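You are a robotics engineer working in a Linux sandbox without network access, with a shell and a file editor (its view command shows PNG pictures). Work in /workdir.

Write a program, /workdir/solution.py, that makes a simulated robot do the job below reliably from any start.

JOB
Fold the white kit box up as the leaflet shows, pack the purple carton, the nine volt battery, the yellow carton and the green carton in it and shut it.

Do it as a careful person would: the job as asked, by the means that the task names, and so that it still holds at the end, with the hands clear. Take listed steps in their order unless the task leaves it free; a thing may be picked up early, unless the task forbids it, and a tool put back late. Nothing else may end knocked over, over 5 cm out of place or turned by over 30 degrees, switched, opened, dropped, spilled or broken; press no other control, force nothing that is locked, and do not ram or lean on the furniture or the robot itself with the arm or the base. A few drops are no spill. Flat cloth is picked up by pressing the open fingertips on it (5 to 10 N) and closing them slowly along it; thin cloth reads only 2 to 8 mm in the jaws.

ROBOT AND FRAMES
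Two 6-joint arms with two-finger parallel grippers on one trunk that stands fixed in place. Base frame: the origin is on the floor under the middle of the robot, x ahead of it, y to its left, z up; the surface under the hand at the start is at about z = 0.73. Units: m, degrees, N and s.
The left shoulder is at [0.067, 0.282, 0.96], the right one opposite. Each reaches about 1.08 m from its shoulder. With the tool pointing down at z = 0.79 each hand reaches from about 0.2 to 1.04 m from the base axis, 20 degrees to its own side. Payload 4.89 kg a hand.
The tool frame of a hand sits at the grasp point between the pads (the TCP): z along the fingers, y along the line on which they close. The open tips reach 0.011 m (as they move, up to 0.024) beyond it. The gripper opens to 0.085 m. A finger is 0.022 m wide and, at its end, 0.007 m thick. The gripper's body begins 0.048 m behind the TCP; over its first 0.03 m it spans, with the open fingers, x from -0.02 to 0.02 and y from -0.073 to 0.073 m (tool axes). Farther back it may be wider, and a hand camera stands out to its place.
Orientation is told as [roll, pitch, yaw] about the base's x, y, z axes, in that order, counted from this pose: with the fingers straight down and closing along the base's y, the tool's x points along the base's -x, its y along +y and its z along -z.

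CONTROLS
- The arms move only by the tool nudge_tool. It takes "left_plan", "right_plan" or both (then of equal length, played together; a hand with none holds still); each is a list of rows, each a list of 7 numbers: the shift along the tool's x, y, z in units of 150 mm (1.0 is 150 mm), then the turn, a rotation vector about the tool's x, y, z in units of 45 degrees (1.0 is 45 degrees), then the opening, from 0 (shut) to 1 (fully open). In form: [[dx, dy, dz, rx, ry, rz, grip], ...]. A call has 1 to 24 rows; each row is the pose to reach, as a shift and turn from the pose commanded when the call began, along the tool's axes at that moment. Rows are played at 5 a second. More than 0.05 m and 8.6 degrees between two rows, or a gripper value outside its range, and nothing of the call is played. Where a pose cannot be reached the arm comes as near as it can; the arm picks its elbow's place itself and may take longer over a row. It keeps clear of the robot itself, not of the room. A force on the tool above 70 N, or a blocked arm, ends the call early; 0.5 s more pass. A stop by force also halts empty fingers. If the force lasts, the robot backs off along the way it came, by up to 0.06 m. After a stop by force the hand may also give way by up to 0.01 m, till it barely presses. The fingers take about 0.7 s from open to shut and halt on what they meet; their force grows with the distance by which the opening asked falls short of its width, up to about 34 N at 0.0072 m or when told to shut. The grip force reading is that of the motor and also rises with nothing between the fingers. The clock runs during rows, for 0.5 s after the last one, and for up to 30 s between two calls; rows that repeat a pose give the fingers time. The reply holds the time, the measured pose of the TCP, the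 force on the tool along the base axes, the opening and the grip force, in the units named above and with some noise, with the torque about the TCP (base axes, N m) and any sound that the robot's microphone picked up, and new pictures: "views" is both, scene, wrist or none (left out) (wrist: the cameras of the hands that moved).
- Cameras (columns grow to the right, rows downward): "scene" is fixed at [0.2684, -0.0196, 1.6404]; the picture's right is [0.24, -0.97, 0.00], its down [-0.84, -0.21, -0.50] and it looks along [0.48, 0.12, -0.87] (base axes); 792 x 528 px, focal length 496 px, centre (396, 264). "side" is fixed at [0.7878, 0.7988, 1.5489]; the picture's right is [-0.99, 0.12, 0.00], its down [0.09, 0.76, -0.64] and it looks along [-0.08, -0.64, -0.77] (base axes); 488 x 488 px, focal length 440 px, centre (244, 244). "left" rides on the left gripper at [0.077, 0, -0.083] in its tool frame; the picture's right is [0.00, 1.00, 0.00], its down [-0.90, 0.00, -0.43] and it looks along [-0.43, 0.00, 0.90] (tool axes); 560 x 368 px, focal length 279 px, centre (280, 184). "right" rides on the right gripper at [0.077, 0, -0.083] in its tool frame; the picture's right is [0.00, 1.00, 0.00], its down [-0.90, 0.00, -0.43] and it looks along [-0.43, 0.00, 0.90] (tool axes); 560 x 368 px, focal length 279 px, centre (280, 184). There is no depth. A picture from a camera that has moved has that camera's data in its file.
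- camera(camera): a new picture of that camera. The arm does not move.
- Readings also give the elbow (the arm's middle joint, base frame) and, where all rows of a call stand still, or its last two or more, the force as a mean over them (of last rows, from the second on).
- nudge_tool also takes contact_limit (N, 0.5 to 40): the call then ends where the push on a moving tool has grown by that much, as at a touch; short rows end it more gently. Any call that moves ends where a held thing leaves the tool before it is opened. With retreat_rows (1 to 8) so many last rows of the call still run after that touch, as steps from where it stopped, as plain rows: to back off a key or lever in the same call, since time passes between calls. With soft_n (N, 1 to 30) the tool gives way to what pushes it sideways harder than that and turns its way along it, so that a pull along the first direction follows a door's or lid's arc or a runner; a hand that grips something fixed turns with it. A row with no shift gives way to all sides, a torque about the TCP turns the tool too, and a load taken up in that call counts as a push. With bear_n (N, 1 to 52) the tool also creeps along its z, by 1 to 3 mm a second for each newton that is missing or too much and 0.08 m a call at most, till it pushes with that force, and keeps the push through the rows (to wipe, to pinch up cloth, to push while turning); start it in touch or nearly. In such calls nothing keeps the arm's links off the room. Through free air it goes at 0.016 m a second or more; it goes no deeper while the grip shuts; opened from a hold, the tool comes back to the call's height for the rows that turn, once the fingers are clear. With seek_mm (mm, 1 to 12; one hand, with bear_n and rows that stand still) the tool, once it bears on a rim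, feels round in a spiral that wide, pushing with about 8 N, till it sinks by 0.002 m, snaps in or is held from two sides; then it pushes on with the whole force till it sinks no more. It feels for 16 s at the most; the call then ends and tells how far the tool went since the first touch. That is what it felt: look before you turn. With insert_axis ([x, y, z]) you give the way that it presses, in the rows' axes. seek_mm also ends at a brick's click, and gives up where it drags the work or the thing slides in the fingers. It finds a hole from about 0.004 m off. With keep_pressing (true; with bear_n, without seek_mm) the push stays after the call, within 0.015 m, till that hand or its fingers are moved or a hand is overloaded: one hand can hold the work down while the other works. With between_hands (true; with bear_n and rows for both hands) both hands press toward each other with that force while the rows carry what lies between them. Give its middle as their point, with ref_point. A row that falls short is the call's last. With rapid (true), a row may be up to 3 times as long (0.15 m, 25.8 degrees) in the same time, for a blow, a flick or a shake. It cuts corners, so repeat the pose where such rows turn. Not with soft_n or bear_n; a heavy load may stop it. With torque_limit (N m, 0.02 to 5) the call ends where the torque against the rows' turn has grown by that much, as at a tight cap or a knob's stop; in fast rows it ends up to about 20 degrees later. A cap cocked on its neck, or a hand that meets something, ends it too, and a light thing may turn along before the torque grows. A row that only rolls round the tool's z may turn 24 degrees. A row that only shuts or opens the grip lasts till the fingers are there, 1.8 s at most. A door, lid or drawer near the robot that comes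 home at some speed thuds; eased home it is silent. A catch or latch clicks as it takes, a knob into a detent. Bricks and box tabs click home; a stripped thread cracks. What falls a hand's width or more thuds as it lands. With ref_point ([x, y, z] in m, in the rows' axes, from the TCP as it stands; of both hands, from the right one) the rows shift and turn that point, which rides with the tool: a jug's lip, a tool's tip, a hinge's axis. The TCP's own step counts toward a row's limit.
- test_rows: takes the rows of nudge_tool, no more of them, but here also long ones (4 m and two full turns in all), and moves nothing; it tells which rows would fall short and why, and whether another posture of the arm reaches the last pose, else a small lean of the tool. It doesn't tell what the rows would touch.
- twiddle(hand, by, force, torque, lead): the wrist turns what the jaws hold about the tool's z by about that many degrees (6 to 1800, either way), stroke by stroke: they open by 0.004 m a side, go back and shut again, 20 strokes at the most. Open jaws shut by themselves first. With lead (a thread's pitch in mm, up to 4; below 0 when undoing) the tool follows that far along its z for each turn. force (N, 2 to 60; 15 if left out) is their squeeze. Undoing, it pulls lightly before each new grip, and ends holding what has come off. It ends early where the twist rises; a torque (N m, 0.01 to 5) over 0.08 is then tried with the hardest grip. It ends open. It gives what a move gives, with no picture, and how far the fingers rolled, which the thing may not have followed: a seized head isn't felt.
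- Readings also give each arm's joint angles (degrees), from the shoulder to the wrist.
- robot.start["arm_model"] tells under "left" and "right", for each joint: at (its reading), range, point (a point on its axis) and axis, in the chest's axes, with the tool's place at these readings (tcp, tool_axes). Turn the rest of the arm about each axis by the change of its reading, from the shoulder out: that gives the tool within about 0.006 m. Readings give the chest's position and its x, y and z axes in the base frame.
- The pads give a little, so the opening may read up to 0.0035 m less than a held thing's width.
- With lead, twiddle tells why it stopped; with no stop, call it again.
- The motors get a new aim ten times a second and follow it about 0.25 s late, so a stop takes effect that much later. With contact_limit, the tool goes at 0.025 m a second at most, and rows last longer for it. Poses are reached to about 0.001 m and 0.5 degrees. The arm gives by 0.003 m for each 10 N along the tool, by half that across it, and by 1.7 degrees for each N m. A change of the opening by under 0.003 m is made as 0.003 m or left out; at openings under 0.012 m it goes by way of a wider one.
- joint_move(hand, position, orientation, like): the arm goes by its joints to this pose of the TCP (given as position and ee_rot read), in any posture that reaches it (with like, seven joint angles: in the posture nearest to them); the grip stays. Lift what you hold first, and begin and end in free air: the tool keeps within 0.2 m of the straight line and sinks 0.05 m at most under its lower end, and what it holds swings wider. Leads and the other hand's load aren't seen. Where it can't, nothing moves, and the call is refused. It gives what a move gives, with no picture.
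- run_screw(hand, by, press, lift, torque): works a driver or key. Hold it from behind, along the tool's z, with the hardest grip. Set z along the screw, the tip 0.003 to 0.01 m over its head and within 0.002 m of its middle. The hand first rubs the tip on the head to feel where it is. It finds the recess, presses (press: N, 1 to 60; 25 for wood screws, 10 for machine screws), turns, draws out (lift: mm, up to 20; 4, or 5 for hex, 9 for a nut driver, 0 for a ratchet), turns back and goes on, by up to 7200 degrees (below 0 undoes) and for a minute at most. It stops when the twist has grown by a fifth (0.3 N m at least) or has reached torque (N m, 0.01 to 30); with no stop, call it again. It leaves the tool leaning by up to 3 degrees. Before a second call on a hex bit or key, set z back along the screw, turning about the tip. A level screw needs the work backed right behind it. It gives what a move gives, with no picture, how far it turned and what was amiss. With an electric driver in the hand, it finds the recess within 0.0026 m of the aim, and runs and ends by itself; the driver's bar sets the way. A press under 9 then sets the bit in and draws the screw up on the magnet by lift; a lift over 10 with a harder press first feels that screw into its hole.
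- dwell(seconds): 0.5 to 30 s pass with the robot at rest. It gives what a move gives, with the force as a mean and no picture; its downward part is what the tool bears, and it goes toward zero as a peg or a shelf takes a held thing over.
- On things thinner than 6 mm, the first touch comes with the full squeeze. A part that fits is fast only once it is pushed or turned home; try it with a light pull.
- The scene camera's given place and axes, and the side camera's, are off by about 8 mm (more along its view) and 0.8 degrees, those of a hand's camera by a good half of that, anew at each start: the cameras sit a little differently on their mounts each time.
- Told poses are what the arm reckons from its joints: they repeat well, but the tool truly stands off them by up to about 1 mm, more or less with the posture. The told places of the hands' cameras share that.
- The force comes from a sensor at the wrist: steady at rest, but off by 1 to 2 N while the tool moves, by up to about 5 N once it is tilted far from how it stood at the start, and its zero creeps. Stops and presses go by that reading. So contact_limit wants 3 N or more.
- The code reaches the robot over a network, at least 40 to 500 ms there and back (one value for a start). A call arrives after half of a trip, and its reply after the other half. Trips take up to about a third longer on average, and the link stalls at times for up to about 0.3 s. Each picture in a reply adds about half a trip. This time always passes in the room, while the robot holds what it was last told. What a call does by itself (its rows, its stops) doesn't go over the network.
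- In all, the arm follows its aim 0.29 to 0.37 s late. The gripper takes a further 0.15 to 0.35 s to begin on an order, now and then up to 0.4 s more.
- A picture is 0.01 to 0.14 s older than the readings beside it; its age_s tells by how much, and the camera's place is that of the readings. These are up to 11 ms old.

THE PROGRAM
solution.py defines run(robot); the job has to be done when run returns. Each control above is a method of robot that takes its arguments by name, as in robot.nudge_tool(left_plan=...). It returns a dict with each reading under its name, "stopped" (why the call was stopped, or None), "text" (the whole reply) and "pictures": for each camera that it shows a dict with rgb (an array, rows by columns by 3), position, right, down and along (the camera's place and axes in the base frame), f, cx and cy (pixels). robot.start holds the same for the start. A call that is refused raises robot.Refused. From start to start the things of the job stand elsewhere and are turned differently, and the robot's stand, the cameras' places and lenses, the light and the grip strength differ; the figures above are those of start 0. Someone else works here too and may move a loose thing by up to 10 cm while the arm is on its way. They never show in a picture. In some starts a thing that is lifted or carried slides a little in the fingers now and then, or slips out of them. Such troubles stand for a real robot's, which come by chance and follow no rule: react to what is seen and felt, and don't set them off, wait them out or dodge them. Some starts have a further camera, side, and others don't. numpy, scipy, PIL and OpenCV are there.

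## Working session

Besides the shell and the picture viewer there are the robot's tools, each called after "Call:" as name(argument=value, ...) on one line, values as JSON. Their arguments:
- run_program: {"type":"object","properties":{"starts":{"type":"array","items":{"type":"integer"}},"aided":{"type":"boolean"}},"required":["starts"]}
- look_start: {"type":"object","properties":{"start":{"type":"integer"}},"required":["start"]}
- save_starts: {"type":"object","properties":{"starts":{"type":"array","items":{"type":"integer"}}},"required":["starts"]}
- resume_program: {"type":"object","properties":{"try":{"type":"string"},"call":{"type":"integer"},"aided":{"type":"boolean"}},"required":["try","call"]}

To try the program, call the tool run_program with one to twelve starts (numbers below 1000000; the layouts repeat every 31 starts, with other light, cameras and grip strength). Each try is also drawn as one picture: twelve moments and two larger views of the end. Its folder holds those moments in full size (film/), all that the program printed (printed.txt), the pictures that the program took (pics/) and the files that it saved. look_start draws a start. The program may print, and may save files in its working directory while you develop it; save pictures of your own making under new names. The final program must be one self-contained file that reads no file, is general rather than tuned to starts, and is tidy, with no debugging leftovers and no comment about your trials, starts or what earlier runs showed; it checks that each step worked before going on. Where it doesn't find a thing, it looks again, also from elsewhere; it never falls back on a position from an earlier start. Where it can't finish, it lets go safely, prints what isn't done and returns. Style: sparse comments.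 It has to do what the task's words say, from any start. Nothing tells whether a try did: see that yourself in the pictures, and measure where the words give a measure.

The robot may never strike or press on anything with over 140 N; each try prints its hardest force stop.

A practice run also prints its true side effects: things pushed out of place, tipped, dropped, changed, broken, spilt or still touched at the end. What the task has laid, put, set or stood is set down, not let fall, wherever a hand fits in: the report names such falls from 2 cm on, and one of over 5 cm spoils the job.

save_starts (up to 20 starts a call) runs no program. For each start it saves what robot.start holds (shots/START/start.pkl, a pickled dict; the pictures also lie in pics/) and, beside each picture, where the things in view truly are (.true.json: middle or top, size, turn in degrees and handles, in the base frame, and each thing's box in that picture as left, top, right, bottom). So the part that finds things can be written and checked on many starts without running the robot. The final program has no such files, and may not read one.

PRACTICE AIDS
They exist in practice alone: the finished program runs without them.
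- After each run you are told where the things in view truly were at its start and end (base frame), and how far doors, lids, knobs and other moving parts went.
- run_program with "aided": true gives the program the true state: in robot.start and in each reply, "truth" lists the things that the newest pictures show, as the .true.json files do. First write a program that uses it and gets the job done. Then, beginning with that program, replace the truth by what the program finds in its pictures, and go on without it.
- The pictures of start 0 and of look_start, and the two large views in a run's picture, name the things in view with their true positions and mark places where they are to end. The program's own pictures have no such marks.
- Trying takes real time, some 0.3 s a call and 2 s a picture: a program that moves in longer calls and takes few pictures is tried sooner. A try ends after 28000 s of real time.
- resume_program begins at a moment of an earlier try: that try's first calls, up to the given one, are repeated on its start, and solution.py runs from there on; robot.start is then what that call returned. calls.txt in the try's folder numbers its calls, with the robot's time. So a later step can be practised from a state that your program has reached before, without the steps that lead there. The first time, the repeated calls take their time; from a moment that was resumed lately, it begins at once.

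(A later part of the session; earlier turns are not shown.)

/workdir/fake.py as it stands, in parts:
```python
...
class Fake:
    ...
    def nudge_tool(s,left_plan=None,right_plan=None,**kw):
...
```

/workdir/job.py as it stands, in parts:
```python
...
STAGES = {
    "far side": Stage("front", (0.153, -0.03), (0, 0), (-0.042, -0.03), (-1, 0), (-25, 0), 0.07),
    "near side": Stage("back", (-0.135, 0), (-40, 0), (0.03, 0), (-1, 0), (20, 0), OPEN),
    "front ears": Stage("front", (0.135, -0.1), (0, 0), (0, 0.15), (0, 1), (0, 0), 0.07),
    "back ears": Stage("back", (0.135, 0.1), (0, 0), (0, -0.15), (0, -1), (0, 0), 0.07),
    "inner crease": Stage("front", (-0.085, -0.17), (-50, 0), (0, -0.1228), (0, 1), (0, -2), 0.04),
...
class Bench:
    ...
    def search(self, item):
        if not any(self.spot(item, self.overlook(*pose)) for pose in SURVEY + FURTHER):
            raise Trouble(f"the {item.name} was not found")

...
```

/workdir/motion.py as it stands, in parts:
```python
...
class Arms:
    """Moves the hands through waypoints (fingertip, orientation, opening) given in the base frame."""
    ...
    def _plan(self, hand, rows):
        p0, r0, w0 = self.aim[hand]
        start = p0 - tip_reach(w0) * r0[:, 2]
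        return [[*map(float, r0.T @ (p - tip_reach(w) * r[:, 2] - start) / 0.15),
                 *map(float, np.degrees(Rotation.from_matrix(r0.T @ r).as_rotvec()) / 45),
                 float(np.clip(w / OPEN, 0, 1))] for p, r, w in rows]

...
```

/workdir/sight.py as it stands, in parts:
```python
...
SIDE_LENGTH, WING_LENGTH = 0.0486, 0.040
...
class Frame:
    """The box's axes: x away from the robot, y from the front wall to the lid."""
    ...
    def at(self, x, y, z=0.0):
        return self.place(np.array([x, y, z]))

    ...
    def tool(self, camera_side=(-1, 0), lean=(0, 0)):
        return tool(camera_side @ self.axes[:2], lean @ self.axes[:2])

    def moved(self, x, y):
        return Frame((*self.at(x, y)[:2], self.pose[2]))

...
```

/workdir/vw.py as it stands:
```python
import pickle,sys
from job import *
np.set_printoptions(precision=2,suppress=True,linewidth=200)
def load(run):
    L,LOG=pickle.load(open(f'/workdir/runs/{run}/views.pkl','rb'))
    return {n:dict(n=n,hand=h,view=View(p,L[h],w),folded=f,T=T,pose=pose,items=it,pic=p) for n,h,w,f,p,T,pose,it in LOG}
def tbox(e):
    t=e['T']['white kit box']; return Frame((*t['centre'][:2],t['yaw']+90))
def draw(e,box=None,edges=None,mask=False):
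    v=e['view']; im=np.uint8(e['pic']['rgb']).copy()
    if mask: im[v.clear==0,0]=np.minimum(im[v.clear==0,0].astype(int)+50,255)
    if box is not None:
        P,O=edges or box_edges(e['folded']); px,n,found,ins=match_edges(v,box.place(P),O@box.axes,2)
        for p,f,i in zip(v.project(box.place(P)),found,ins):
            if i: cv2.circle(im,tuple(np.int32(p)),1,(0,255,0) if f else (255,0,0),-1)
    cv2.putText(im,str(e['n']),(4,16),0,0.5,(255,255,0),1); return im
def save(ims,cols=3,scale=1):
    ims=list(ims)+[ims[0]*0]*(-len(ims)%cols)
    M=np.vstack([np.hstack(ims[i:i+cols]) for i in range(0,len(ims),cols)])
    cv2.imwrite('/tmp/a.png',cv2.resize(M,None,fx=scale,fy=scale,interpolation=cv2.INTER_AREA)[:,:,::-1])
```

View /tmp/a.png

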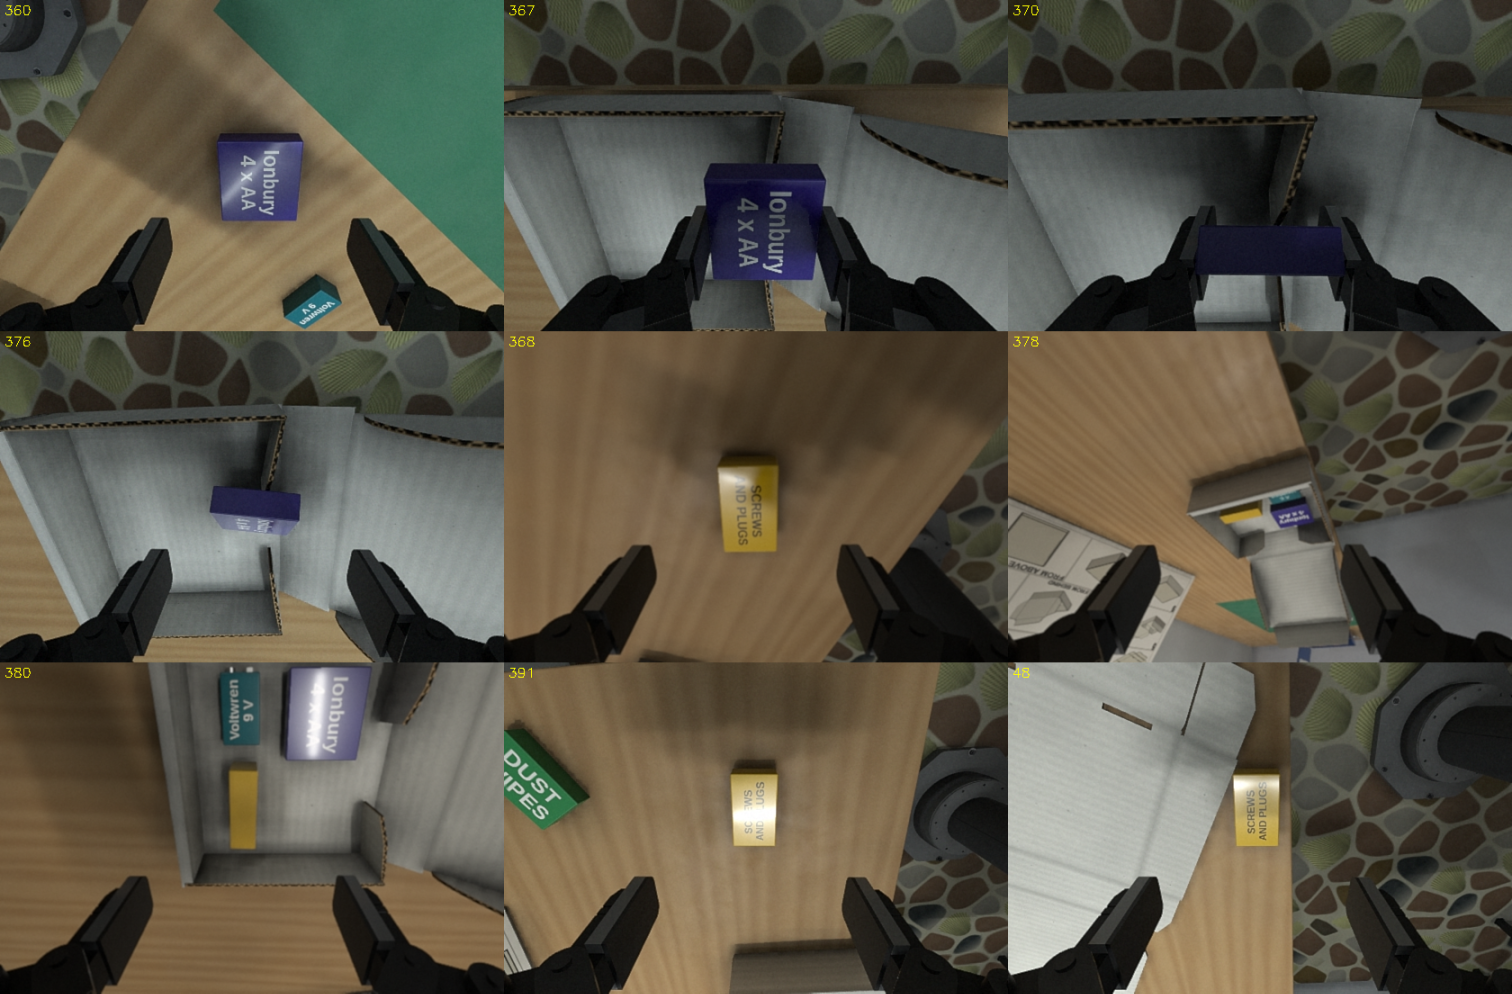

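```bash
cd /workdir; grep -E ' loc|^\[|tow|pull' runs/050_start26/log.txt | cut -c1-130 | sed -n 1,90p; sed -n 369,377p runs/050_start11/calls.txt; grep -n -E '^\[17|left the|thud' runs/050_start11/log.txt | cut -c1-400
```

```text
[0] find the box and the things to pack ok call 23 t42 F1 
[1] choose where to fold ok call 23 t42 F0 
  #26 loc2 ag0.99 err[0.2 0.7] -0.2 off[ 107.4 -108.3] -42.2 
  #68 loc2 ag0.99 err[0.  0.4] -0.2 off[ 107.7 -108.3] -42.2 
  pull
  #78 loc2 ag0.98 err[ 1.  -1.2] 0.1 off[20.1  2.3] -4.9 
  pull
  #87 loc2 ag0.93 err[ 1.  -1.5] 0.2 off[3.  3.5] -0.8 
  #91 loc1 ag0.86 err[ 0.2 -0.2] 0.1 off[3.8 2.2] -0.9 
[2] fold the far side ok call 108 t249 F30 RB=-38 RF=-38 Rs=93
  #111 loc2 ag0.94 err[ 0.8 -0.6] -0.0 off[5.2 2.6] -1.0 
  tow
  #119 loc2 ag0.94 err[ 1.1 -0.6] -0.3 off[-1.   0.6] -0.3 Rs=90
  #123 loc1 ag0.95 err[ 1.  -1.6] -0.2 off[-1.   1.6] -0.2 
[3] fold the near side ok call 131 t319 F33 LB=-39 LF=-38 Ls=93
  #134 loc2 ag0.85 err[ 1.3 -0.9] -0.3 off[-1.3  1. ] -0.3 
  #138 loc1 ag0.71 err[0.8 0.4] -0.5 off[-0.8 -0.3] -0.5 
[4] fold the front ears ok call 147 t366 F30 LF=82 Ls=87 RF=80 Rs=87
  #150 loc2 ag0.83 err[ 0.9 -0.5] -0.2 off[0.1 0.5] -0.2 
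  #154 loc1 ag0.84 err[ 1.  -1.2] -0.2 off[0.1 1.2] -0.2 
[5] fold the back ears ok call 165 t428 F30 LB=97 RB=97
  #168 loc2 ag0.75 err[ 0.9 -0.7] -0.2 off[0.2 0.7] -0.2 
  #172 loc1 ag0.66 err[1.  0.2] -0.1 off[ 0.  -0.2] -0.1 
[6] fold the inner crease ok call 179 t467 F30 
  #182 loc2 ag0.86 err[ 0.6 -1.5] 0.0 off[2.4 0.5] 0.0 
  #186 loc1 ag0.30 err[ -7.9 -18.3] 1.8 off[10.3 17.5] 1.8 
[7] fold the front wall ok call 193 t506 F30 
  #196 loc2 ag0.89 err[ 0.8 -1. ] -0.2 off[ 7.2 -1. ] 1.8 
  tow
  #204 loc2 ag0.77 err[-4.8 -0.7] 1.5 off[ 3.7 -1.2] 1.5 RF=86 Rs=89
  tow
  #212 loc2 ag0.79 err[-4.  -1.6] 1.3 off[ 4.  -1.3] 1.3 
  tow
  #220 loc2 ag0.76 err[-4.7 -0.7] 1.5 off[ 4.7 -2.2] 1.5 
  tow
  #228 loc2 ag0.80 err[-3.9 -1.5] 1.3 off[ 3.9 -1.4] 1.3 
  tow
  #236 loc2 ag0.79 err[-3.9 -1.6] 1.0 off[ 3.9 -0.3] 1.0 
  #240 loc1 ag0.45 err[ -5.5 -11.1] 1.5 off[5.3 9.3] 1.5 
[8] fold the inner wall ok call 262 t667 F42 wt=93
[9] bring the lid within reach ok call 262 t667 F0 
  #265 loc2 ag0.85 err[ 0.7 -2.3] -0.2 off[1.3 0.3] -0.2 
  #269 loc1 ag0.93 err[ 2.1 -2. ] -0.3 off[0.9 0.1] -0.3 
[10] fold the far wing ok call 287 t735 F31 Rw=100
  #290 loc2 ag0.85 err[ 0.7 -1.2] -0.1 off[2.3 0.2] -0.1 
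  #294 loc1 ag0.68 err[0.5 0.1] -0.1 off[ 2.5 -1.1] -0.1 
[11] fold the near wing ok call 303 t789 F31 Lw=96
  #306 loc2 ag0.79 err[ 1.3 -1.2] -0.0 off[1.7 0.2] -0.0 
  #310 loc1 ag0.63 err[ 0.3 -1.7] 0.1 off[2.7 0.7] 0.1 
[12] fold the flap ok call 328 t846 F31 flap=51
  #331 loc2 ag0.75 err[0.9 0.2] -0.2 off[ 2.1 -0.2] -0.2 
  #335 loc1 ag0.89 err[2.4 0.2] -0.6 off[ 0.6 -0.1] -0.6 
[13] fold the back ok call 343 t895 F32 
[14] slide the box wholly onto the table ok call 343 t895 F0 
  #345 loc1 ag0.85 err[  1.6 -55.2] -0.0 off[-20.6  55.2] -2.0 
  tow
  #352 loc1 ag0.92 err[  0.5 -42.5] -0.3 off[ -0.3 -13.5] -0.3 
[15] pack the purple carton ok call 376 t962 F2 bw=32 LB=102 Ls=92
  #378 loc1 ag0.59 err[ -8.1 -42.2] -0.2 off[-13.3  -6.5] 1.8 
  tow
  #385 loc1 ag0.92 err[  0.  -44.7] -0.1 off[-1.   1.7] -0.1 LB=98
[16] pack the nine volt battery ok call 409 t1031 F2 LB=88
  #411 loc1 ag0.91 err[ -0.1 -45. ] -0.1 off[-0.8  2. ] -0.1 
[17] pack the yellow carton ok call 434 t1078 F7 
  #436 loc1 ag0.88 err[  0. -45.] -0.0 off[-1.  2.] -0.0 
  #470 loc1 ag0.69 err[ -0.4 -44.8] -0.0 off[-0.6  2.8] -0.0 LB=91 Rs=92
  #510 loc1 ag0.69 err[ -0.1 -44.6] -0.1 off[-0.9  2.6] -0.1 
  #549 loc1 ag0.69 err[ -0.  -44.6] -0.1 off[-0.9  2.6] -0.1 
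[18] pack the green carton FAILED call 587 t1381 F18 
369 994.8 s nudge_tool
370 998.1 s nudge_tool
371 1001.1 s nudge_tool
372 1003.6 s nudge_tool
373 1008.2 s nudge_tool
374 1010.3 s nudge_tool
375 1012.4 s nudge_tool
376 1014.9 s nudge_tool
377 1018.8 s nudge_tool
173:[17] pack the yellow carton FAILED call 506 t1285 F3 373:stopped in row 19 (right hand): the held thing left the tool; the comm 
```

```bash
cd /workdir; cat > /tmp/v.py <<'E'
import sys; sys.path.insert(0,'/workdir')
from vw import *
a=load('050_start26'); b=load('050_start20'); c=load('050_start3')
print(sorted(a)[20:66]); 
def d(e,est=None): return draw(e,tbox(e) if est is None else est)
k=sorted(c); kk=[n for n in k if 'back' in c[n]['folded']]
ims=[d(a[345]),d(a[345],tbox(a[345]).moved(0,0.055)),d(a[352]),d(a[203]),d(a[204]),d(a[186]),d(c[kk[0]]),d(c[kk[1]]),d(a[331])]
save(ims,3,0.9)
E
python /tmp/v.py
```

```text
[50, 56, 59, 65, 67, 68, 77, 78, 86, 87, 91, 110, 111, 118, 119, 123, 133, 134, 138, 149, 150, 154, 167, 168, 172, 181, 182, 186, 195, 196, 203, 204, 211, 212, 219, 220, 227, 228, 235, 236, 240, 264, 265, 269, 289, 290]
```

View /tmp/a.png

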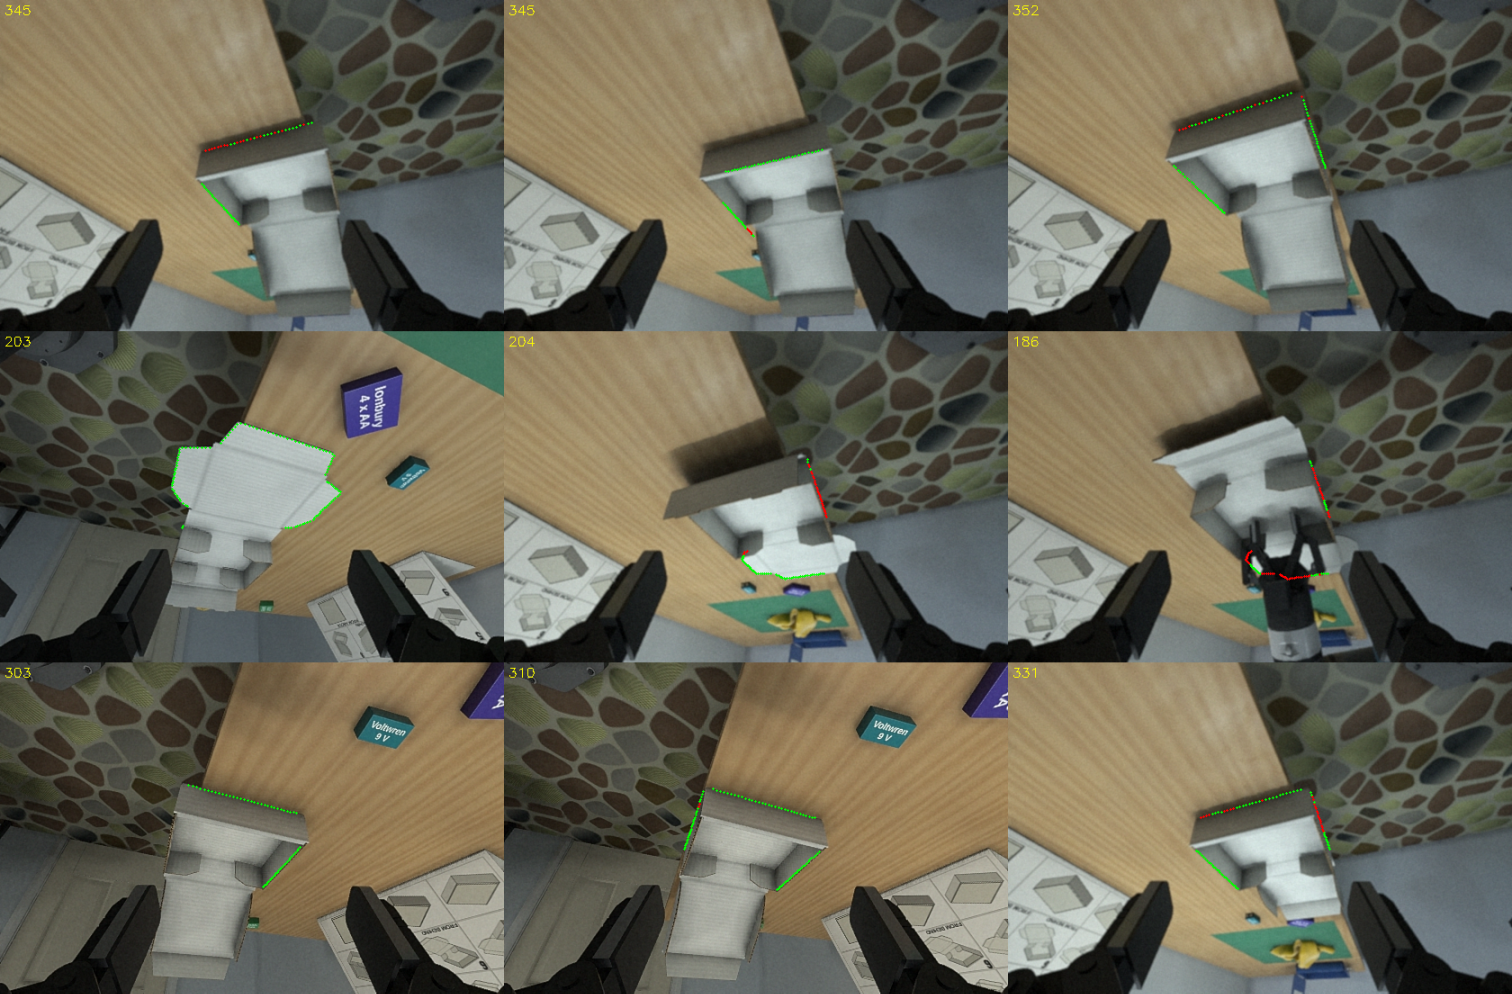

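```bash
cd /workdir; cat dry.py; cat fake.py | head -60; cat clear.py | head -50; cat kin.py | head -60
```

```text
import sys,io,contextlib,pickle
from fake import *
import job
from job import *
S=pickle.load(open('/tmp/surveys.pkl','rb'))
class Dry(Job):
    def view(s,h): return None
    def refit(s,views): return s.box,1
    def spot(s,item,views,close=False): return True
    def preload(s,hand,tip,out,*a): s.arms.go(hand,(tip(out-0.004),)); return out-0.004,out
    def hold(s,hand,stage):
        try: Job.hold(s,hand,stage)
        except Trouble: pass
    def overfold(s,*a):
        try: Job.overfold(s,*a)
        except Trouble: pass
    def carry(s,way,width,**o): s.arms.arrive(s.carrier,*way,**o); return True
def make(k):
    b,tb,T=S[k]; r=Fake(); j=Dry(r); j.box,j.table=b,tb
    for it in j.items: it.pose=np.array([*T[it.name]['centre'][:2],T[it.name]['yaw']])
    return r,j
if __name__=='__main__':
  job.is_shut=lambda *a:True
  for k in eval(sys.argv[1]):
    r,j=make(k); j.choose_home()
    print('--- start',k,'home',j.home.pose.round(3),'lid',best_shift(j.home)[1].pose.round(3),'in way',[i.name[0] for i in j.items if j.in_the_way(i,j.taken(j.home))],' '.join(f"{casting(j.home if n in TRAY_STAGES else best_shift(j.home)[1],n)[1][0]}{casting(j.home if n in TRAY_STAGES else best_shift(j.home)[1],n)[0]*1000:.0f}" for n in STAGES))
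    if len(sys.argv)>2:
        r.stage='first'; j.square()
        for name,step in list(j.steps())[2:]:
            r.stage=name[-14:]
            try: step()
            except Trouble as e: print(name,e)
        r.report(sys.argv[2]=='all')
"""Dry run: a robot that follows its rows exactly; logs clearances and reach margins per stage."""
import numpy as np, sys, collections
from scipy.spatial.transform import Rotation as Rot
from motion import *
import clear, kin
GRIP={'link','cam','blk','f1','f2'}
class Fake:
    class Refused(Exception): pass
    def __init__(s):
        s.p={'left':np.array([0.6,0.33,0.95]),'right':np.array([0.6,-0.33,0.95])}; s.R={h:DOWN.copy() for h in HANDS}; s.w={h:0.085 for h in HANDS}
        s.t=0; s.start=s.reply(); s.stage=''; s.log=collections.OrderedDict()
    def reply(s,stopped=None):
        d={'stopped':stopped,'text':'','time_s':s.t,'pictures':{}}
        for h in HANDS:
            d[h+'_position']=s.p[h].copy(); d[h+'_ee_rot']=Rot.from_matrix(s.R[h]@DOWN).as_euler('xyz',degrees=True); d[h+'_width']=s.w[h]+0.005; d[h+'_wrist_force']=np.zeros(3)
        return d
    def note(s):
        C={};L=s.log.setdefault(s.stage,dict(arm=(9,),grip=(9,),left=9,right=9,q6=0,q5=180,low=9))
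        for h in HANDS:
            C[h],q,m=clear.caps(h,s.p[h]+tip_reach(s.w[h])*s.R[h][:,2],s.R[h],s.w[h]); L[h]=min(L[h],m); L['low']=min(L['low'],9,*[min(c[0][2],c[1][2])-c[2]-0.73 for k,c in C[h].items() if k not in('f1','f2') and max(c[0][0],c[1][0])>0.6]); L['q6']=max(L['q6'],abs(q[5])); L['q5']=min(L['q5'],q[4],180-q[4])
        for h in HANDS: L['trunk']=min(L.get('trunk',9),*[clear.segd(*C[h][k][:2],np.zeros(3),Z*1.2)-C[h][k][2] for k in('fore','w1','w2','w3','cam')])
        for i,a in C['left'].items():
            for j,b in C['right'].items():
                if np.linalg.norm(a[0]+a[1]-b[0]-b[1])>1.0: continue
                d=clear.segd(*a[:2],*b[:2])-a[2]-b[2]; k='grip' if (i in GRIP or j in GRIP) and not {i,j}&{'upper','elbow','fore'} else 'arm'
                L[k]=min(L[k],(round(float(d),3),i,j))
    def nudge_tool(s,left_plan=None,right_plan=None,**kw):
        P={h:p for h,p in (('left',left_plan),('right',right_plan)) if p}; n=len(next(iter(P.values()))); o={h:(s.p[h].copy(),s.R[h].copy()) for h in P}
        stop=False
        for h in P:
            r=np.vstack([np.zeros(7),P[h]])
            assert np.linalg.norm(np.diff(r[:,:3],axis=0),axis=1).max()*0.15<=0.05,(s.stage,'step')
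            rr=Rot.from_rotvec(r[:,3:6]*45,degrees=True); assert np.degrees((rr[:-1].inv()*rr[1:]).magnitude()).max()<=8.6,(s.stage,'turn')
        for i in range(n//2+1 if stop else n):
            for h in P:
                r=np.array(P[h][i]); s.p[h]=o[h][0]+o[h][1]@r[:3]*0.15; s.R[h]=o[h][1]@Rot.from_rotvec(r[3:6]*45,degrees=True).as_matrix(); s.w[h]=r[6]*0.085
            s.t+=0.2
            if i%2==0 or i==n-1: s.note()
            if 'contact_limit' in kw and s.w[h]!=-1 and (s.p[h]+tip_reach(s.w[h])*s.R[h][:,2])[2]<0.7305 : stop=True; break
        s.t+=0.8
        return s.reply('touch' if stop else None)
    def dwell(s,seconds): s.t+=seconds; return s.reply()
    def camera(s,camera): return s.reply()
    def report(s,every=True):
        for k,L in s.log.items():
          if every or L['arm'][0]<0.03 or L['grip'][0]<0.012 or min(L['left'],L['right'])<0.005 or L['q5']<25 or L['q6']>175 or L['trunk']<0.2: print(f"{k:10s} arm{L['arm']} grip{L['grip']} reach L{L['left']:.3f} R{L['right']:.3f} q6 {L['q6']:.0f} q5 {L['q5']:.0f} low {L['low']:.3f} trunk {L['trunk']:.3f}")
        print('time',round(s.t))
import numpy as np, kin
from motion import *
def caps(h,tip,R,w):
    p=tip-tip_reach(w)*R[:,2]
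    q,m,k=kin.ik(h,p,R); n=-k['n']*SIDE[h]; S=kin.SH[h]; e=k['elbow']; z=R[:,2]; x=R[:,0]; y=R[:,1]; W=k['W']; u=k['u']
    t=p+0.0237*z; hw=0.045+0.014*w/0.085
    C={'upper':(S+0.138*n,e+0.138*n,0.05),'elbow':(e+0.02*n,e+0.14*n,0.055),'fore':(e,k['p4'],0.04),'w1':(k['p4']-0.02*n,k['p4']+0.12*n,0.04),
       'w2':(k['p5']-0.01*u,k['p5']+0.11*u,0.04),'w3':(W-0.02*z,t-0.13*z,0.04),'link':(t-0.085*z-hw*y,t-0.085*z+hw*y,0.02),
       'cam':(t-0.122*z+0.085*x-0.01*y,t-0.122*z+0.085*x+0.01*y,0.022),'blk':(t-0.122*z-0.035*x,t-0.122*z+0.07*x,0.022),
       'f1':(tip-0.011*z+(w/2+0.002)*y,t-0.06*z+(w/2+0.01)*y,0.012),'f2':(tip-0.011*z-(w/2+0.002)*y,t-0.06*z-(w/2+0.01)*y,0.012)}
    return C,q,m
def segd(a,b,c,d):
    u=b-a; v=d-c; w=a-c; A=u@u;B=u@v;Cc=v@v;D=u@w;E=v@w; den=A*Cc-B*B
    s=np.clip((B*E-Cc*D)/den,0,1) if den>1e-12 else 0.
    t=np.clip((B*s+E)/Cc,0,1); s=np.clip((B*t-D)/A,0,1)
    return np.linalg.norm(w+s*u-t*v)
def clearance(L,Rr):
    a,ql,ml=caps('left',*L); b,qr,mr=caps('right',*Rr)
    best=min((segd(*a[i][:2],*b[j][:2])-a[i][2]-b[j][2],i,j) for i in a for j in b)
    return best,ml,mr,ql,qr
if __name__=='__main__':
    c=np.array([0.726,-0.068,0.73])
    hold=(c+[0.03,0,0.006],tool(-X,20*X),0.085)
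    R=tool(-X,-40*X); 
    for p in ([0.555,-0.047,0.868],[0.56,-0.068,0.72],[0.58,-0.068,0.72],[0.58,-0.02,0.72]):
        print(p,clearance((np.array(p),R,0),hold)[:3])
    for l in (12,20,30):
        print(l,clearance((c+[-0.07,0,0.025],tool(-X,-l*X),0),hold)[:3],clearance((c+[-0.1,0,0.04],tool(-X,-l*X),0),hold)[:3])
    print('far',clearance((c+[-0.05,0,0.006],tool(-X,-20*X),0.085),(c+[0.068,0,0.025],tool(-X),0))[:3])
import numpy as np
SH={'left':np.array([0.06,0.42,0.96]),'right':np.array([0.06,-0.42,0.96])}
def ik(h,p,R):
    """joint angles (deg) in the start posture, margin of reach (m), and link points"""
    m=1 if h=='left' else -1
    z=R[:,2]; W=p-0.242*z; d=W-SH[h]
    r2=d[0]**2+d[1]**2-0.134**2
    if r2<=0: return None,-1,None
    a=np.arctan2(d[1],d[0])+m*np.arctan2(0.134,np.sqrt(r2))
    f=np.array([np.cos(a),np.sin(a),0]); n=np.array([-f[1],f[0],0])
    u=np.cross(z,n); s=np.linalg.norm(u); u/=s
    p5=W-0.0997*u; p4=p5+m*0.134*n; e=p4-SH[h]; x,zz=e@f,e[2]; D=np.hypot(x,zz)
    marg=0.8165-D
    c=np.clip((D*D-0.425**2-0.3922**2)/(2*0.425*0.3922),-1,1); q3=np.arccos(c)
    q2=np.arctan2(x,zz)-np.arctan2(0.3922*np.sin(q3),0.425+0.3922*c)
    q4=q2+q3-np.arctan2(-u[2],u@f)
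    q5=np.degrees(np.arccos(np.clip(-m*z@n,-1,1)))
    q6=np.degrees(np.arctan2(np.cross(-u,R[:,0])@z,-u@R[:,0]))*-m
    el=SH[h]+0.425*(np.sin(q2)*f+np.cos(q2)*np.array([0,0,1]))
    return np.array([-m*np.degrees(a),np.degrees(q2),np.degrees(q3),np.degrees(q4),q5,q6]),marg,dict(elbow=el,p4=p4,p5=p5,W=W,n=n,u=u)
if __name__=='__main__':
    from lib0 import *
    print(ik('right',np.array([0.8128,-0.1075,0.7564]),rot_of([0,0.1,90.1]))[:2],[13.1,57.9,60.6,118.5,90.1,-77.0])
    print(ik('left',np.array([0.6277,-0.0373,0.7656]),rot_of([0,0.1,0]))[:2],[28.2,46.8,81.6,128.3,89.9,28.2])
```

```bash
cd /workdir; ls /tmp/surveys.pkl; time python dry.py "(0,20,3,21)" all 2>&1 | grep -E '^---|crease|front wall|inner wall|near wing|the back |near side' | cut -c1-200; grep -h 'FAILED' runs/050_start20/log.txt runs/050_start0/log.txt | cut -c1-900
```

```text
/tmp/surveys.pkl
--- start 0 home [ 0.61   0.113 45.   ] lid [ 0.546  0.05  45.   ] in way ['g'] r15 l15 r15 l15 l15 r15 r15 r15 l15 l15 l15
[11] fold the near wing FAILED call 312 t871 F31 287:left hand out of reach, approached as far as the arm can: row 13 (row 13: the arm would meet the other arm; short by 0.021 m and 3.0 degrees) 288:left hand out of reach, approached as far as the arm can: row 1 (row 1: the arm would meet the other arm; short by 0.015 m and 0.0 degrees) 298:left hand out of reach, approached as far as the arm can: row 13 (row 13: the arm would meet the other arm; short by 0.026 m and 4.0 degrees) 299:left hand out of reach, approached as far as the arm can: row 1 (row 1: the arm would meet the other arm; short by 0.014 m and 0.0 degrees) 309:left hand out of reach, approached as far as the arm can: row 13 (row 13: the arm would meet the other arm; short by 0.026 m and 4.0 degrees) 310:left hand out of reach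, approached as far as the arm can: row 1 (row 1: the arm would meet the other arm; short by 0.015 
[6] fold the inner crease FAILED call 167 t440 F32 138:left hand out of reach, approached as far as the arm can: row 20 (row 20: the arm would meet the robot's body; short by 0.034 m and 0.0 degrees) 151:left hand out of reach, approached as far as the arm can: row 20 (row 20: the arm would meet the robot's body; short by 0.034 m and 0.0 degrees) 164:left hand out of reach, approached as far as the arm can: row 20 (row 20: the arm would meet the robot's body; short by 0.033 m and 0.0 degrees) 
real	0m1.949s
user	0m2.022s
sys	0m0.100s
```

```bash
cd /workdir; time python dry.py "(0,20,3,21)" all 2>&1 | tail -20| cut -c1-200
```

```text
                     ~~~~~~~~^^
  File "/workdir/job.py", line 203, in square
    elif not self.clear_way():
             ~~~~~~~~~~~~~~^^
  File "/workdir/job.py", line 257, in clear_way
    self.park(item)
    ~~~~~~~~~^^^^^^
  File "/workdir/job.py", line 360, in park
    if self.set_down(item, goal, a.aim[hand][1], hold, TABLE + 0.05):
       ~~~~~~~~~~~~~^^^^^^^^^^^^^^^^^^^^^^^^^^^^^^^^^^^^^^^^^^^^^^^^
  File "/workdir/job.py", line 340, in set_down
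    over = goal - item.slide(self.view(hand), tip - height * Z, along, yaw) * along
                  ~~~~~~~~~~^^^^^^^^^^^^^^^^^^^^^^^^^^^^^^^^^^^^^^^^^^^^^^^
  File "/workdir/sight.py", line 344, in slide
    for patch in self.patches(view) for by in np.arange(-0.025, 0.0251, 0.001)]
                 ~~~~~~~~~~~~^^^^^^
  File "/workdir/sight.py", line 307, in patches
    hsv = cv2.cvtColor(np.float32(view.rgb / view.lens.white), cv2.COLOR_RGB2HSV)
                                  ^^^^^^^^
AttributeError: 'NoneType' object has no attribute 'rgb'
real	0m1.855s
user	0m1.944s
sys	0m0.117s
```

```bash
cd /workdir; sed -i 's/^  job.is_shut=lambda \*a:True/  job.is_shut=lambda *a:True; Item.slide=lambda *a:0.0/' dry.py; time python dry.py "(0,20,3,21)" all 2>&1 | grep -E '^---|crease|front wall|inner wall|near wing|the back |near side|Error' | cut -c1-200
cat > solution.py <<'E'
import sys,time; sys.path.insert(0,'/workdir')
from job import *
def run(robot):
    a=Arms(robot)
    box=Frame((0.75,0.058,-90.0))
    st=STAGES['near wing']
    rows={'right':[[box.at(*st.spot,0.1),box.tool(st.camera_side,st.tilt),0.07],[box.at(*st.spot,0.005),box.tool(st.camera_side,st.tilt),0.07],[box.at(*st.spot,0.005),box.tool(st.camera_side,st.tilt),0.07],[box.at(*st.spot,0.005),box.tool(st.camera_side,st.tilt),0.07]],
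      'left':[a.aim['left'],a.aim['left'],[box.at(-0.158,0.22,0.075),box.tool(lean=(-40,0)),0],[box.at(-0.13,0.22,0),box.tool(lean=(-40,0)),0]]}
    t=time.time()
    r=robot.test_rows(**{h+'_plan':a._plan(h,x) for h,x in rows.items()})
    print(time.time()-t,{k:v for k,v in r.items() if k!='pictures'})
    r=robot.test_rows(**{h+'_plan':a._plan(h,x[:2]) for h,x in rows.items()})
    print(time.time()-t,{k:v for k,v in r.items() if k!='pictures'})
E
```

```text
--- start 0 home [ 0.61   0.113 45.   ] lid [ 0.546  0.05  45.   ] in way ['g'] r15 l15 r15 l15 l15 r15 r15 r15 l15 l15 l15
 the near side arm(0.097, 'w3', 'w3') grip(0.014, 'blk', 'cam') reach L0.067 R0.140 q6 134 q5 54 low 0.047 trunk 0.212
 the back ears arm(0.059, 'w2', 'w2') grip(0.09, 'link', 'blk') reach L0.067 R0.299 q6 134 q5 71 low 0.081 trunk 0.212
e inner crease arm(0.095, 'w3', 'w3') grip(0.031, 'f2', 'link') reach L0.067 R0.281 q6 167 q5 50 low 0.173 trunk 0.212
the front wall arm(0.019, 'upper', 'w3') grip(0.102, 'link', 'link') reach L0.067 R0.197 q6 159 q5 41 low 0.044 trunk 0.169
the inner wall arm(0.033, 'w2', 'w2') grip(0.024, 'link', 'blk') reach L0.067 R0.221 q6 134 q5 68 low 0.044 trunk 0.212
 the near wing arm(0.101, 'w3', 'w3') grip(0.019, 'blk', 'cam') reach L0.135 R0.011 q6 130 q5 54 low 0.024 trunk 0.190
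fold the back arm(0.132, 'w3', 'w3') grip(0.066, 'link', 'link') reach L0.135 R0.150 q6 130 q5 42 low 0.135 trunk 0.190
--- start 20 home [ 7.5e-01  5.8e-02 -9.0e+01] lid [ 7.5e-01  5.8e-02 -9.0e+01] in way ['p', 'y'] l15 r15 l15 r15 r15 l15 l15 r15 l15 r15 r15
 the near side arm(0.057, 'elbow', 'w3') grip(0.014, 'cam', 'blk') reach L0.024 R0.205 q6 81 q5 64 low 0.047 trunk 0.310
 the back ears arm(0.117, 'w2', 'w2') grip(0.09, 'blk', 'link') reach L0.194 R0.011 q6 84 q5 64 low 0.056 trunk 0.406
e inner crease arm(0.053, 'w2', 'w3') grip(0.031, 'link', 'f1') reach L0.187 R0.126 q6 98 q5 54 low -0.003 trunk 0.279
the front wall arm(0.17, 'w3', 'w3') grip(0.102, 'link', 'link') reach L0.189 R0.153 q6 90 q5 64 low 0.002 trunk 0.359
the inner wall arm(0.07, 'w3', 'w3') grip(0.024, 'blk', 'link') reach L0.184 R0.043 q6 81 q5 35 low 0.025 trunk 0.437
 the near wing arm(0.042, 'w3', 'elbow') grip(0.019, 'blk', 'cam') reach L0.133 R0.058 q6 81 q5 62 low 0.051 trunk 0.302
fold the back arm(0.132, 'w3', 'w3') grip(0.066, 'link', 'link') reach L0.094 R0.315 q6 81 q5 63 low 0.018 trunk 0.322
--- start 3 home [ 6.49e-01  8.80e-02 -9.00e+01] lid [ 6.49e-01  8.80e-02 -9.00e+01] in way [] l15 r15 l15 r15 l15 l15 l15 r15 l15 r15 r15
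 the near side arm(0.069, 'elbow', 'w3') grip(0.014, 'cam', 'blk') reach L0.128 R0.255 q6 81 q5 61 low 0.047 trunk 0.218
 the back ears arm(0.115, 'w2', 'w2') grip(0.09, 'blk', 'link') reach L0.298 R0.086 q6 85 q5 64 low 0.056 trunk 0.376
e inner crease arm(0.074, 'w3', 'w2') grip(0.033, 'f2', 'link') reach L0.298 R0.044 q6 85 q5 63 low 0.063 trunk 0.325
the front wall arm(0.116, 'w3', 'w3') grip(0.086, 'f1', 'blk') reach L0.409 R0.087 q6 81 q5 63 low 0.044 trunk 0.295
the inner wall arm(0.07, 'w3', 'w3') grip(0.024, 'blk', 'link') reach L0.290 R0.108 q6 81 q5 36 low 0.025 trunk 0.407
 the near wing arm(0.081, 'w3', 'upper') grip(0.019, 'blk', 'cam') reach L0.223 R0.142 q6 81 q5 60 low 0.051 trunk 0.238
fold the back arm(0.132, 'w3', 'w3') grip(0.066, 'link', 'link') reach L0.194 R0.373 q6 81 q5 60 low 0.057 trunk 0.225
--- start 21 home [ 6.51e-01 -5.80e-02  9.00e+01] lid [ 6.51e-01 -5.80e-02  9.00e+01] in way ['p', 'y'] r15 l15 r15 l15 r15 r15 r15 l15 r15 l15 l15
 the near side arm(0.073, 'w3', 'elbow') grip(0.014, 'blk', 'cam') reach L0.277 R0.113 q6 84 q5 62 low 0.047 trunk 0.217
 the back ears arm(0.117, 'w2', 'w2') grip(0.09, 'link', 'blk') reach L0.099 R0.287 q6 84 q5 64 low 0.056 trunk 0.385
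e inner crease arm(0.074, 'w2', 'w3') grip(0.033, 'link', 'f1') reach L0.065 R0.312 q6 84 q5 64 low 0.063 trunk 0.310
the front wall arm(0.116, 'w3', 'w3') grip(0.086, 'blk', 'f2') reach L0.106 R0.407 q6 84 q5 64 low 0.044 trunk 0.282
the inner wall arm(0.07, 'w3', 'w3') grip(0.024, 'link', 'blk') reach L0.125 R0.277 q6 84 q5 35 low 0.025 trunk 0.411
 the near wing arm(0.07, 'upper', 'w3') grip(0.019, 'cam', 'blk') reach L0.151 R0.199 q6 84 q5 59 low 0.051 trunk 0.248
fold the back arm(0.132, 'w3', 'w3') grip(0.066, 'link', 'link') reach L0.394 R0.175 q6 84 q5 62 low 0.057 trunk 0.234
real	0m17.975s
user	0m17.729s
sys	0m0.450s
```

Call:
run_program(starts=[20], aided=true)

```text
start 20: the program ran to its end; ended at 1 s after 2 calls; force stops 0; side effects: none; picture: runs/051_start20/film.png
truly, at the start (base frame, m): white kit box middle [0.858, 0.061, 0.731], turned 142.0 degrees; purple carton middle [0.775, 0.343, 0.738], turned -167.0 degrees; white kit box inside top [0.857, 0.06, 0.733], turned 142.0 degrees; nine volt battery middle [0.889, 0.403, 0.739], turned -66.0 degrees; yellow carton middle [0.794, -0.268, 0.74], turned 132.0 degrees; green carton middle [0.905, -0.279, 0.739], turned 68.0 degrees; white kit box lid flap middle [0.672, -0.177, 0.731], turned to 0.0 degrees (shut 90.0, open 0.0); white kit box left lid wing middle [0.809, -0.165, 0.731], turned to 0.0 degrees (shut 90.0, open 0.0); white kit box lid middle [0.731, -0.101, 0.731], turned to -0.0 degrees (shut 90.0, open 0.0); white kit box right lid wing middle [0.65, -0.042, 0.731], turned to 0.0 degrees (shut 90.0, open 0.0); white kit box left back ear middle [0.881, -0.089, 0.731], turned to 0.0 degrees (shut 90.0, open 0.0); white kit box back wall middle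 [0.793, -0.022, 0.731], turned to -0.0 degrees (shut 90.0, open 0.0); white kit box right back ear middle [0.706, 0.047, 0.731], turned to 0.0 degrees (shut 90.0, open 0.0)
truly, at the end (base frame, m): white kit box middle [0.858, 0.061, 0.731], turned 142.0 degrees; purple carton middle [0.775, 0.343, 0.738], turned -167.0 degrees; white kit box inside top [0.857, 0.06, 0.733], turned 142.0 degrees; nine volt battery middle [0.889, 0.403, 0.739], turned -66.0 degrees; yellow carton middle [0.794, -0.268, 0.74], turned 132.0 degrees; green carton middle [0.905, -0.279, 0.739], turned 68.0 degrees; white kit box lid flap middle [0.672, -0.177, 0.731], turned to 0.0 degrees (shut 90.0, open 0.0); white kit box left lid wing middle [0.809, -0.165, 0.731], turned to 0.0 degrees (shut 90.0, open 0.0); white kit box lid middle [0.731, -0.101, 0.731], turned to -0.0 degrees (shut 90.0, open 0.0); white kit box right lid wing middle [0.65, -0.042, 0.731], turned to 0.0 degrees (shut 90.0, open 0.0); white kit box left back ear middle [0.881, -0.089, 0.731], turned to 0.0 degrees (shut 90.0, open 0.0); white kit box back wall middle [0.793, -0.022, 0.731], turned to -0.0 degrees (shut 90.0, open 0.0); white kit box right back ear middle [0.706, 0.047, 0.731], turned to 0.0 degrees (shut 90.0, open 0.0)
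truly, parts that move: white kit box lid flap turns from 90 (shut) to 0 (open) degrees: 0 at the start, 0 to 0 on the way, 0 at the end; white kit box left lid wing turns from 90 (shut) to 0 (open) degrees: 0 at the start, 0 to 0 on the way, 0 at the end; white kit box lid turns from 90 (shut) to 0 (open) degrees: -0 at the start, -0 to -0 on the way, -0 at the end; white kit box right lid wing turns from 90 (shut) to 0 (open) degrees: 0 at the start, 0 to 0 on the way, 0 at the end; white kit box left back ear turns from 90 (shut) to 0 (open) degrees: 0 at the start, 0 to 0 on the way, 0 at the end; white kit box back wall turns from 90 (shut) to 0 (open) degrees: -0 at the start, -0 to -0 on the way, -0 at the end; white kit box right back ear turns from 90 (shut) to 0 (open) degrees: 0 at the start, 0 to 0 on the way, 0 at the end
, 0.068, 0.731], 'now': 0.0, 'shut_open': [90.0, 0.0]}]}
0.774052619934082 {'stopped': None, 'text': 'every row is in reach', 'every row is in reach': '', 'truth': [{'name': 'white kit box', 'centre': [0.858, 0.061, 0.731], 'size': [0.173, 0.163, 0.003], 'yaw': 142.0, 'tilt': 0, 'foot_top_z': [0.73, 0.733]}, {'name': 'purple carton', 'centre': [0.775, 0.343, 0.738], 'size': [0.06, 0.053, 0.017], 'yaw': -167.0, 'tilt': 0, 'foot_top_z': [0.73, 0.747]}, {'name': 'white kit box inside', 'top': [0.857, 0.06, 0.733], 'size': [0.146, 0.126], 'yaw': 142.0}, {'name': 'nine volt battery', 'centre': [0.889, 0.403, 0.739], 'size': [0.049, 0.026, 0.018], 'yaw': -66.0, 'tilt': 0, 'foot_top_z': [0.73, 0.747]}, {'name': 'yellow carton', 'centre': [0.794, -0.268, 0.74], 'size': [0.062, 0.036, 0.02], 'yaw': 132.0, 'tilt': 0, 'foot_top_z': [0.73, 0.75]}, {'name': 'green carton', 'centre': [0.905, -0.279, 0.739], 'size': [0.066, 0.044, 0.018], 'yaw': 68.0, 'tilt':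 0, 'foot_top_z': [0.73, 0.748]}, {'name': 'white kit box lid flap', 'centre': [0.672, -0.177, 0.731], 'handles': [[0.665, -0.187, 0.731]], 'moves': 'turns', 'axis': [-0.79, 0.62, 0.0], 'pivot': [0.684, -0.161, 0.731], 'now': 0.0, 'shut_open': [90.0, 0.0]}, {'name': 'white kit box left lid wing', 'centre': [0.809, -0.165, 0.731], 'handles': [[0.813, -0.182, 0.731]], 'moves': 'turns', 'axis': [-0.62, -0.79, 0.0], 'pivot': [0.796, -0.152, 0.731], 'now': 0.0, 'shut_open': [90.0, 0.0]}, {'name': 'white kit box lid', 'centre': [0.731, -0.101, 0.731], 'moves': 'turns', 'axis': [-0.79, 0.62, 0.0], 'pivot': [0.779, -0.041, 0.731], 'now': -0.0, 'shut_open': [90.0, 0.0]}, {'name': 'white kit box right lid wing', 'centre': [0.65, -0.042, 0.731], 'handles': [[0.633, -0.042, 0.731]], 'moves': 'turns', 'axis': [0.62, 0.79, 0.0], 'pivot': [0.667, -0.051, 0.731], 'now': 0.0, 'shut_open': [90.0, 0.0]}, {'name': 'white kit box left back ear', 'centre': [0.881, -0.089, 0.731], 'handles': [[0.86, -0.1, 0.731]], 'moves': 'turns', 'axis': [-0.79, 0.62, 0.0], 'pivot': [0.898, -0.069, 0.731], 'now': 0.0, 'shut_open': [90.0, 0.0]}, {'name': 'white kit box back wall', 'centre': [0.793, -0.022, 0.731], 'moves': 'turns', 'axis': [-0.79, 0.62, 0.0], 'pivot': [0.808, -0.003, 0.731], 'now': -0.0, 'shut_open': [90.0, 0.0]}, {'name': 'white kit box right back ear', 'centre': [0.706, 0.047, 0.731], 'handles': [[0.697, 0.028, 0.731]], 'moves': 'turns', 'axis': [-0.79, 0.62, 0.0], 'pivot': [0.722, 0.068, 0.731], 'now': 0.0, 'shut_open': [90.0, 0.0]}]}
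```

```bash
cd /workdir; cut -c1-500 runs/051_start20/printed.txt; cat runs/051_start20/calls.txt
```

```text
0.3499019145965576 {'stopped': None, 'text': 'left hand would fall short: row 3 (row 3: the arm would meet the other arm; short by 0.026 m and 1.0 degrees; another posture of the arm reaches the last pose)', 'left hand would fall short': 'row 3 (row 3: the arm would meet the other arm; short by 0.026 m and 1.0 degrees; another posture of the arm reaches the last pose)', 'truth': [{'name': 'white kit box', 'centre': [0.858, 0.061, 0.731], 'size': [0.173, 0.163, 0.003], 'yaw': 142.0, 'tilt': 0, 'f
0.774052619934082 {'stopped': None, 'text': 'every row is in reach', 'every row is in reach': '', 'truth': [{'name': 'white kit box', 'centre': [0.858, 0.061, 0.731], 'size': [0.173, 0.163, 0.003], 'yaw': 142.0, 'tilt': 0, 'foot_top_z': [0.73, 0.733]}, {'name': 'purple carton', 'centre': [0.775, 0.343, 0.738], 'size': [0.06, 0.053, 0.017], 'yaw': -167.0, 'tilt': 0, 'foot_top_z': [0.73, 0.747]}, {'name': 'white kit box inside', 'top': [0.857, 0.06, 0.733], 'size': [0.146, 0.126], 'yaw': 142.0}, {
1 0.2 s test_rows
2 0.6 s test_rows
```

```bash
cd /workdir; grep -h preload runs/050_start3/log.txt | head -3;  grep -h preload runs/050_start11/log.txt | head -3
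cat > solution.py <<'E'
import sys,time; sys.path.insert(0,'/workdir')
from job import *
np.set_printoptions(precision=1,suppress=True)
def run(robot):
    import re
    m=re.search(r'out([\d.]+) edge([\d.]+)',[l for l in open('/workdir/runs/050_start3/log.txt') if 'preload' in l][0])
    out,edge,length=float(m[1])/1000,float(m[2])/1000,SIDE_LENGTH
    def arc(t): return np.array([edge - length * (1 - np.cos(t)) - (edge - out) * (1 - 0.7 * np.sin(t))-out, 0, 0.0003+length * np.sin(t)])
    P=[np.zeros(3)]+[arc(t) for t in np.radians(np.linspace(4,38,18))]
    f=open('log.txt','w')
    for p,q in zip(P[:-1],P[1:]):
        d=DOWN.T@(q-p)/0.15
        r=robot.nudge_tool(left_plan=[[*map(float,d),0,0,0,0]],views='scene')
        ang={t['name'][14:]:t['now'] for t in r['truth'] if 'now' in t and abs(t['now'])>0.5}
        print(np.array(r['left_position'])*1000,np.array(r['left_wrist_force']),np.array(r['right_position'])*1000,np.array(r['right_wrist_force']),r['right_width'],ang,r['stopped'],file=f,flush=True)
        if r['stopped']: print(r['text'][:900],file=f); break
E
```

```text
  preload out42.8 edge48.6
  preload out42.8 edge48.7
  preload out42.0 edge46.6
  preload out43.4 edge49.1
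  preload out42.9 edge48.6
  preload out43.0 edge46.4
```

Call:
resume_program(try="050_start3", call=63, aided=true)

```text
start 3: the program ran to its end; ended at 171 s after 18 calls; force stops 0; side effects: kit box is still touched; picture: runs/052_start3/film.png
truly, at the start (base frame, m): white kit box middle [0.826, 0.022, 0.731], turned 141.0 degrees; purple carton middle [0.813, 0.401, 0.738], turned -69.0 degrees; white kit box inside top [0.825, 0.021, 0.733], turned 141.0 degrees; nine volt battery middle [0.74, 0.323, 0.739], turned 7.0 degrees; yellow carton middle [0.656, -0.321, 0.74], turned -145.0 degrees; green carton middle [0.833, -0.289, 0.739], turned -161.0 degrees; white kit box lid flap middle [0.635, -0.211, 0.731], turned to 0.0 degrees (shut 90.0, open 0.0); white kit box right lid wing middle [0.616, -0.076, 0.731], turned to 0.0 degrees (shut 90.0, open 0.0); white kit box lid middle [0.696, -0.137, 0.731], turned to 0.0 degrees (shut 90.0, open 0.0); white kit box right front ear middle [0.809, 0.176, 0.731], turned to -0.0 degrees (shut 90.0, open 0.0); white kit box right back ear middle [0.674, 0.011, 0.731], turned to 0.0 degrees (shut 90.0, open 0.0); white kit box right side middle [0.741, 0.093, 0.731], turned to 0.0 degrees (shut 90.0, open 0.0); white kit box left lid wing middle [0.772, -0.203, 0.731], turned to 0.0 degrees (shut 90.0, open 0.0); white kit box back wall middle [0.76, -0.059, 0.731], turned to -0.0 degrees (shut 90.0, open 0.0)
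truly, at the end (base frame, m): white kit box middle [0.654, 0.087, 0.731], turned -179.0 degrees; purple carton middle [0.813, 0.401, 0.738], turned -69.0 degrees; white kit box inside top [0.654, 0.085, 0.733], turned -179.0 degrees; nine volt battery middle [0.74, 0.323, 0.739], turned 7.0 degrees; yellow carton middle [0.656, -0.321, 0.74], turned -145.0 degrees; green carton middle [0.833, -0.289, 0.739], turned -161.0 degrees; white kit box left side middle [0.765, 0.089, 0.732], turned to 0.2 degrees (shut 90.0, open 0.0); white kit box right side middle [0.544, 0.086, 0.732], turned to 0.0 degrees (shut 90.0, open 0.0); white kit box front wall middle [0.653, 0.193, 0.732], turned to 0.1 degrees (shut 90.0, open 0.0); white kit box left front ear middle [0.763, 0.196, 0.732], turned to 0.0 degrees (shut 90.0, open 0.0); white kit box right front ear middle [0.542, 0.193, 0.731], turned to -1.0 degrees (shut 90.0, open 0.0); white kit box wall top middle [0.652, 0.22, 0.732], turned to -0.0 degrees (shut 90.0, open 0.0); white kit box inner wall middle [0.652, 0.247, 0.732], turned to 0.0 degrees (shut 90.0, open 0.0); white kit box left back ear middle [0.766, -0.016, 0.732], turned to 0.3 degrees (shut 90.0, open 0.0); white kit box back wall middle [0.656, -0.019, 0.732], turned to 0.0 degrees (shut 90.0, open 0.0); white kit box right back ear middle [0.545, -0.02, 0.732], turned to 0.0 degrees (shut 90.0, open 0.0)
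truly, parts that move: white kit box lid flap turns from 90 (shut) to 0 (open) degrees: 0 at the start, 0 to 0 on the way, 0 at the end; white kit box right lid wing turns from 90 (shut) to 0 (open) degrees: 0 at the start, 0 to 0 on the way, 0 at the end; white kit box lid turns from 90 (shut) to 0 (open) degrees: 0 at the start, 0 to 0 on the way, 0 at the end; white kit box right front ear turns from 90 (shut) to 0 (open) degrees: -0 at the start, -1 to -0 on the way, -1 at the end; white kit box right back ear turns from 90 (shut) to 0 (open) degrees: 0 at the start, 0 to 0 on the way, 0 at the end; white kit box right side turns from 90 (shut) to 0 (open) degrees: 0 at the start, 0 to 0 on the way, 0 at the end; white kit box left lid wing turns from 90 (shut) to 0 (open) degrees: 0 at the start, 0 to 0 on the way, -0 at the end; white kit box back wall turns from 90 (shut) to 0 (open) degrees: -0 at the start, -0 to 0.1 on the way, 0 at the end
```

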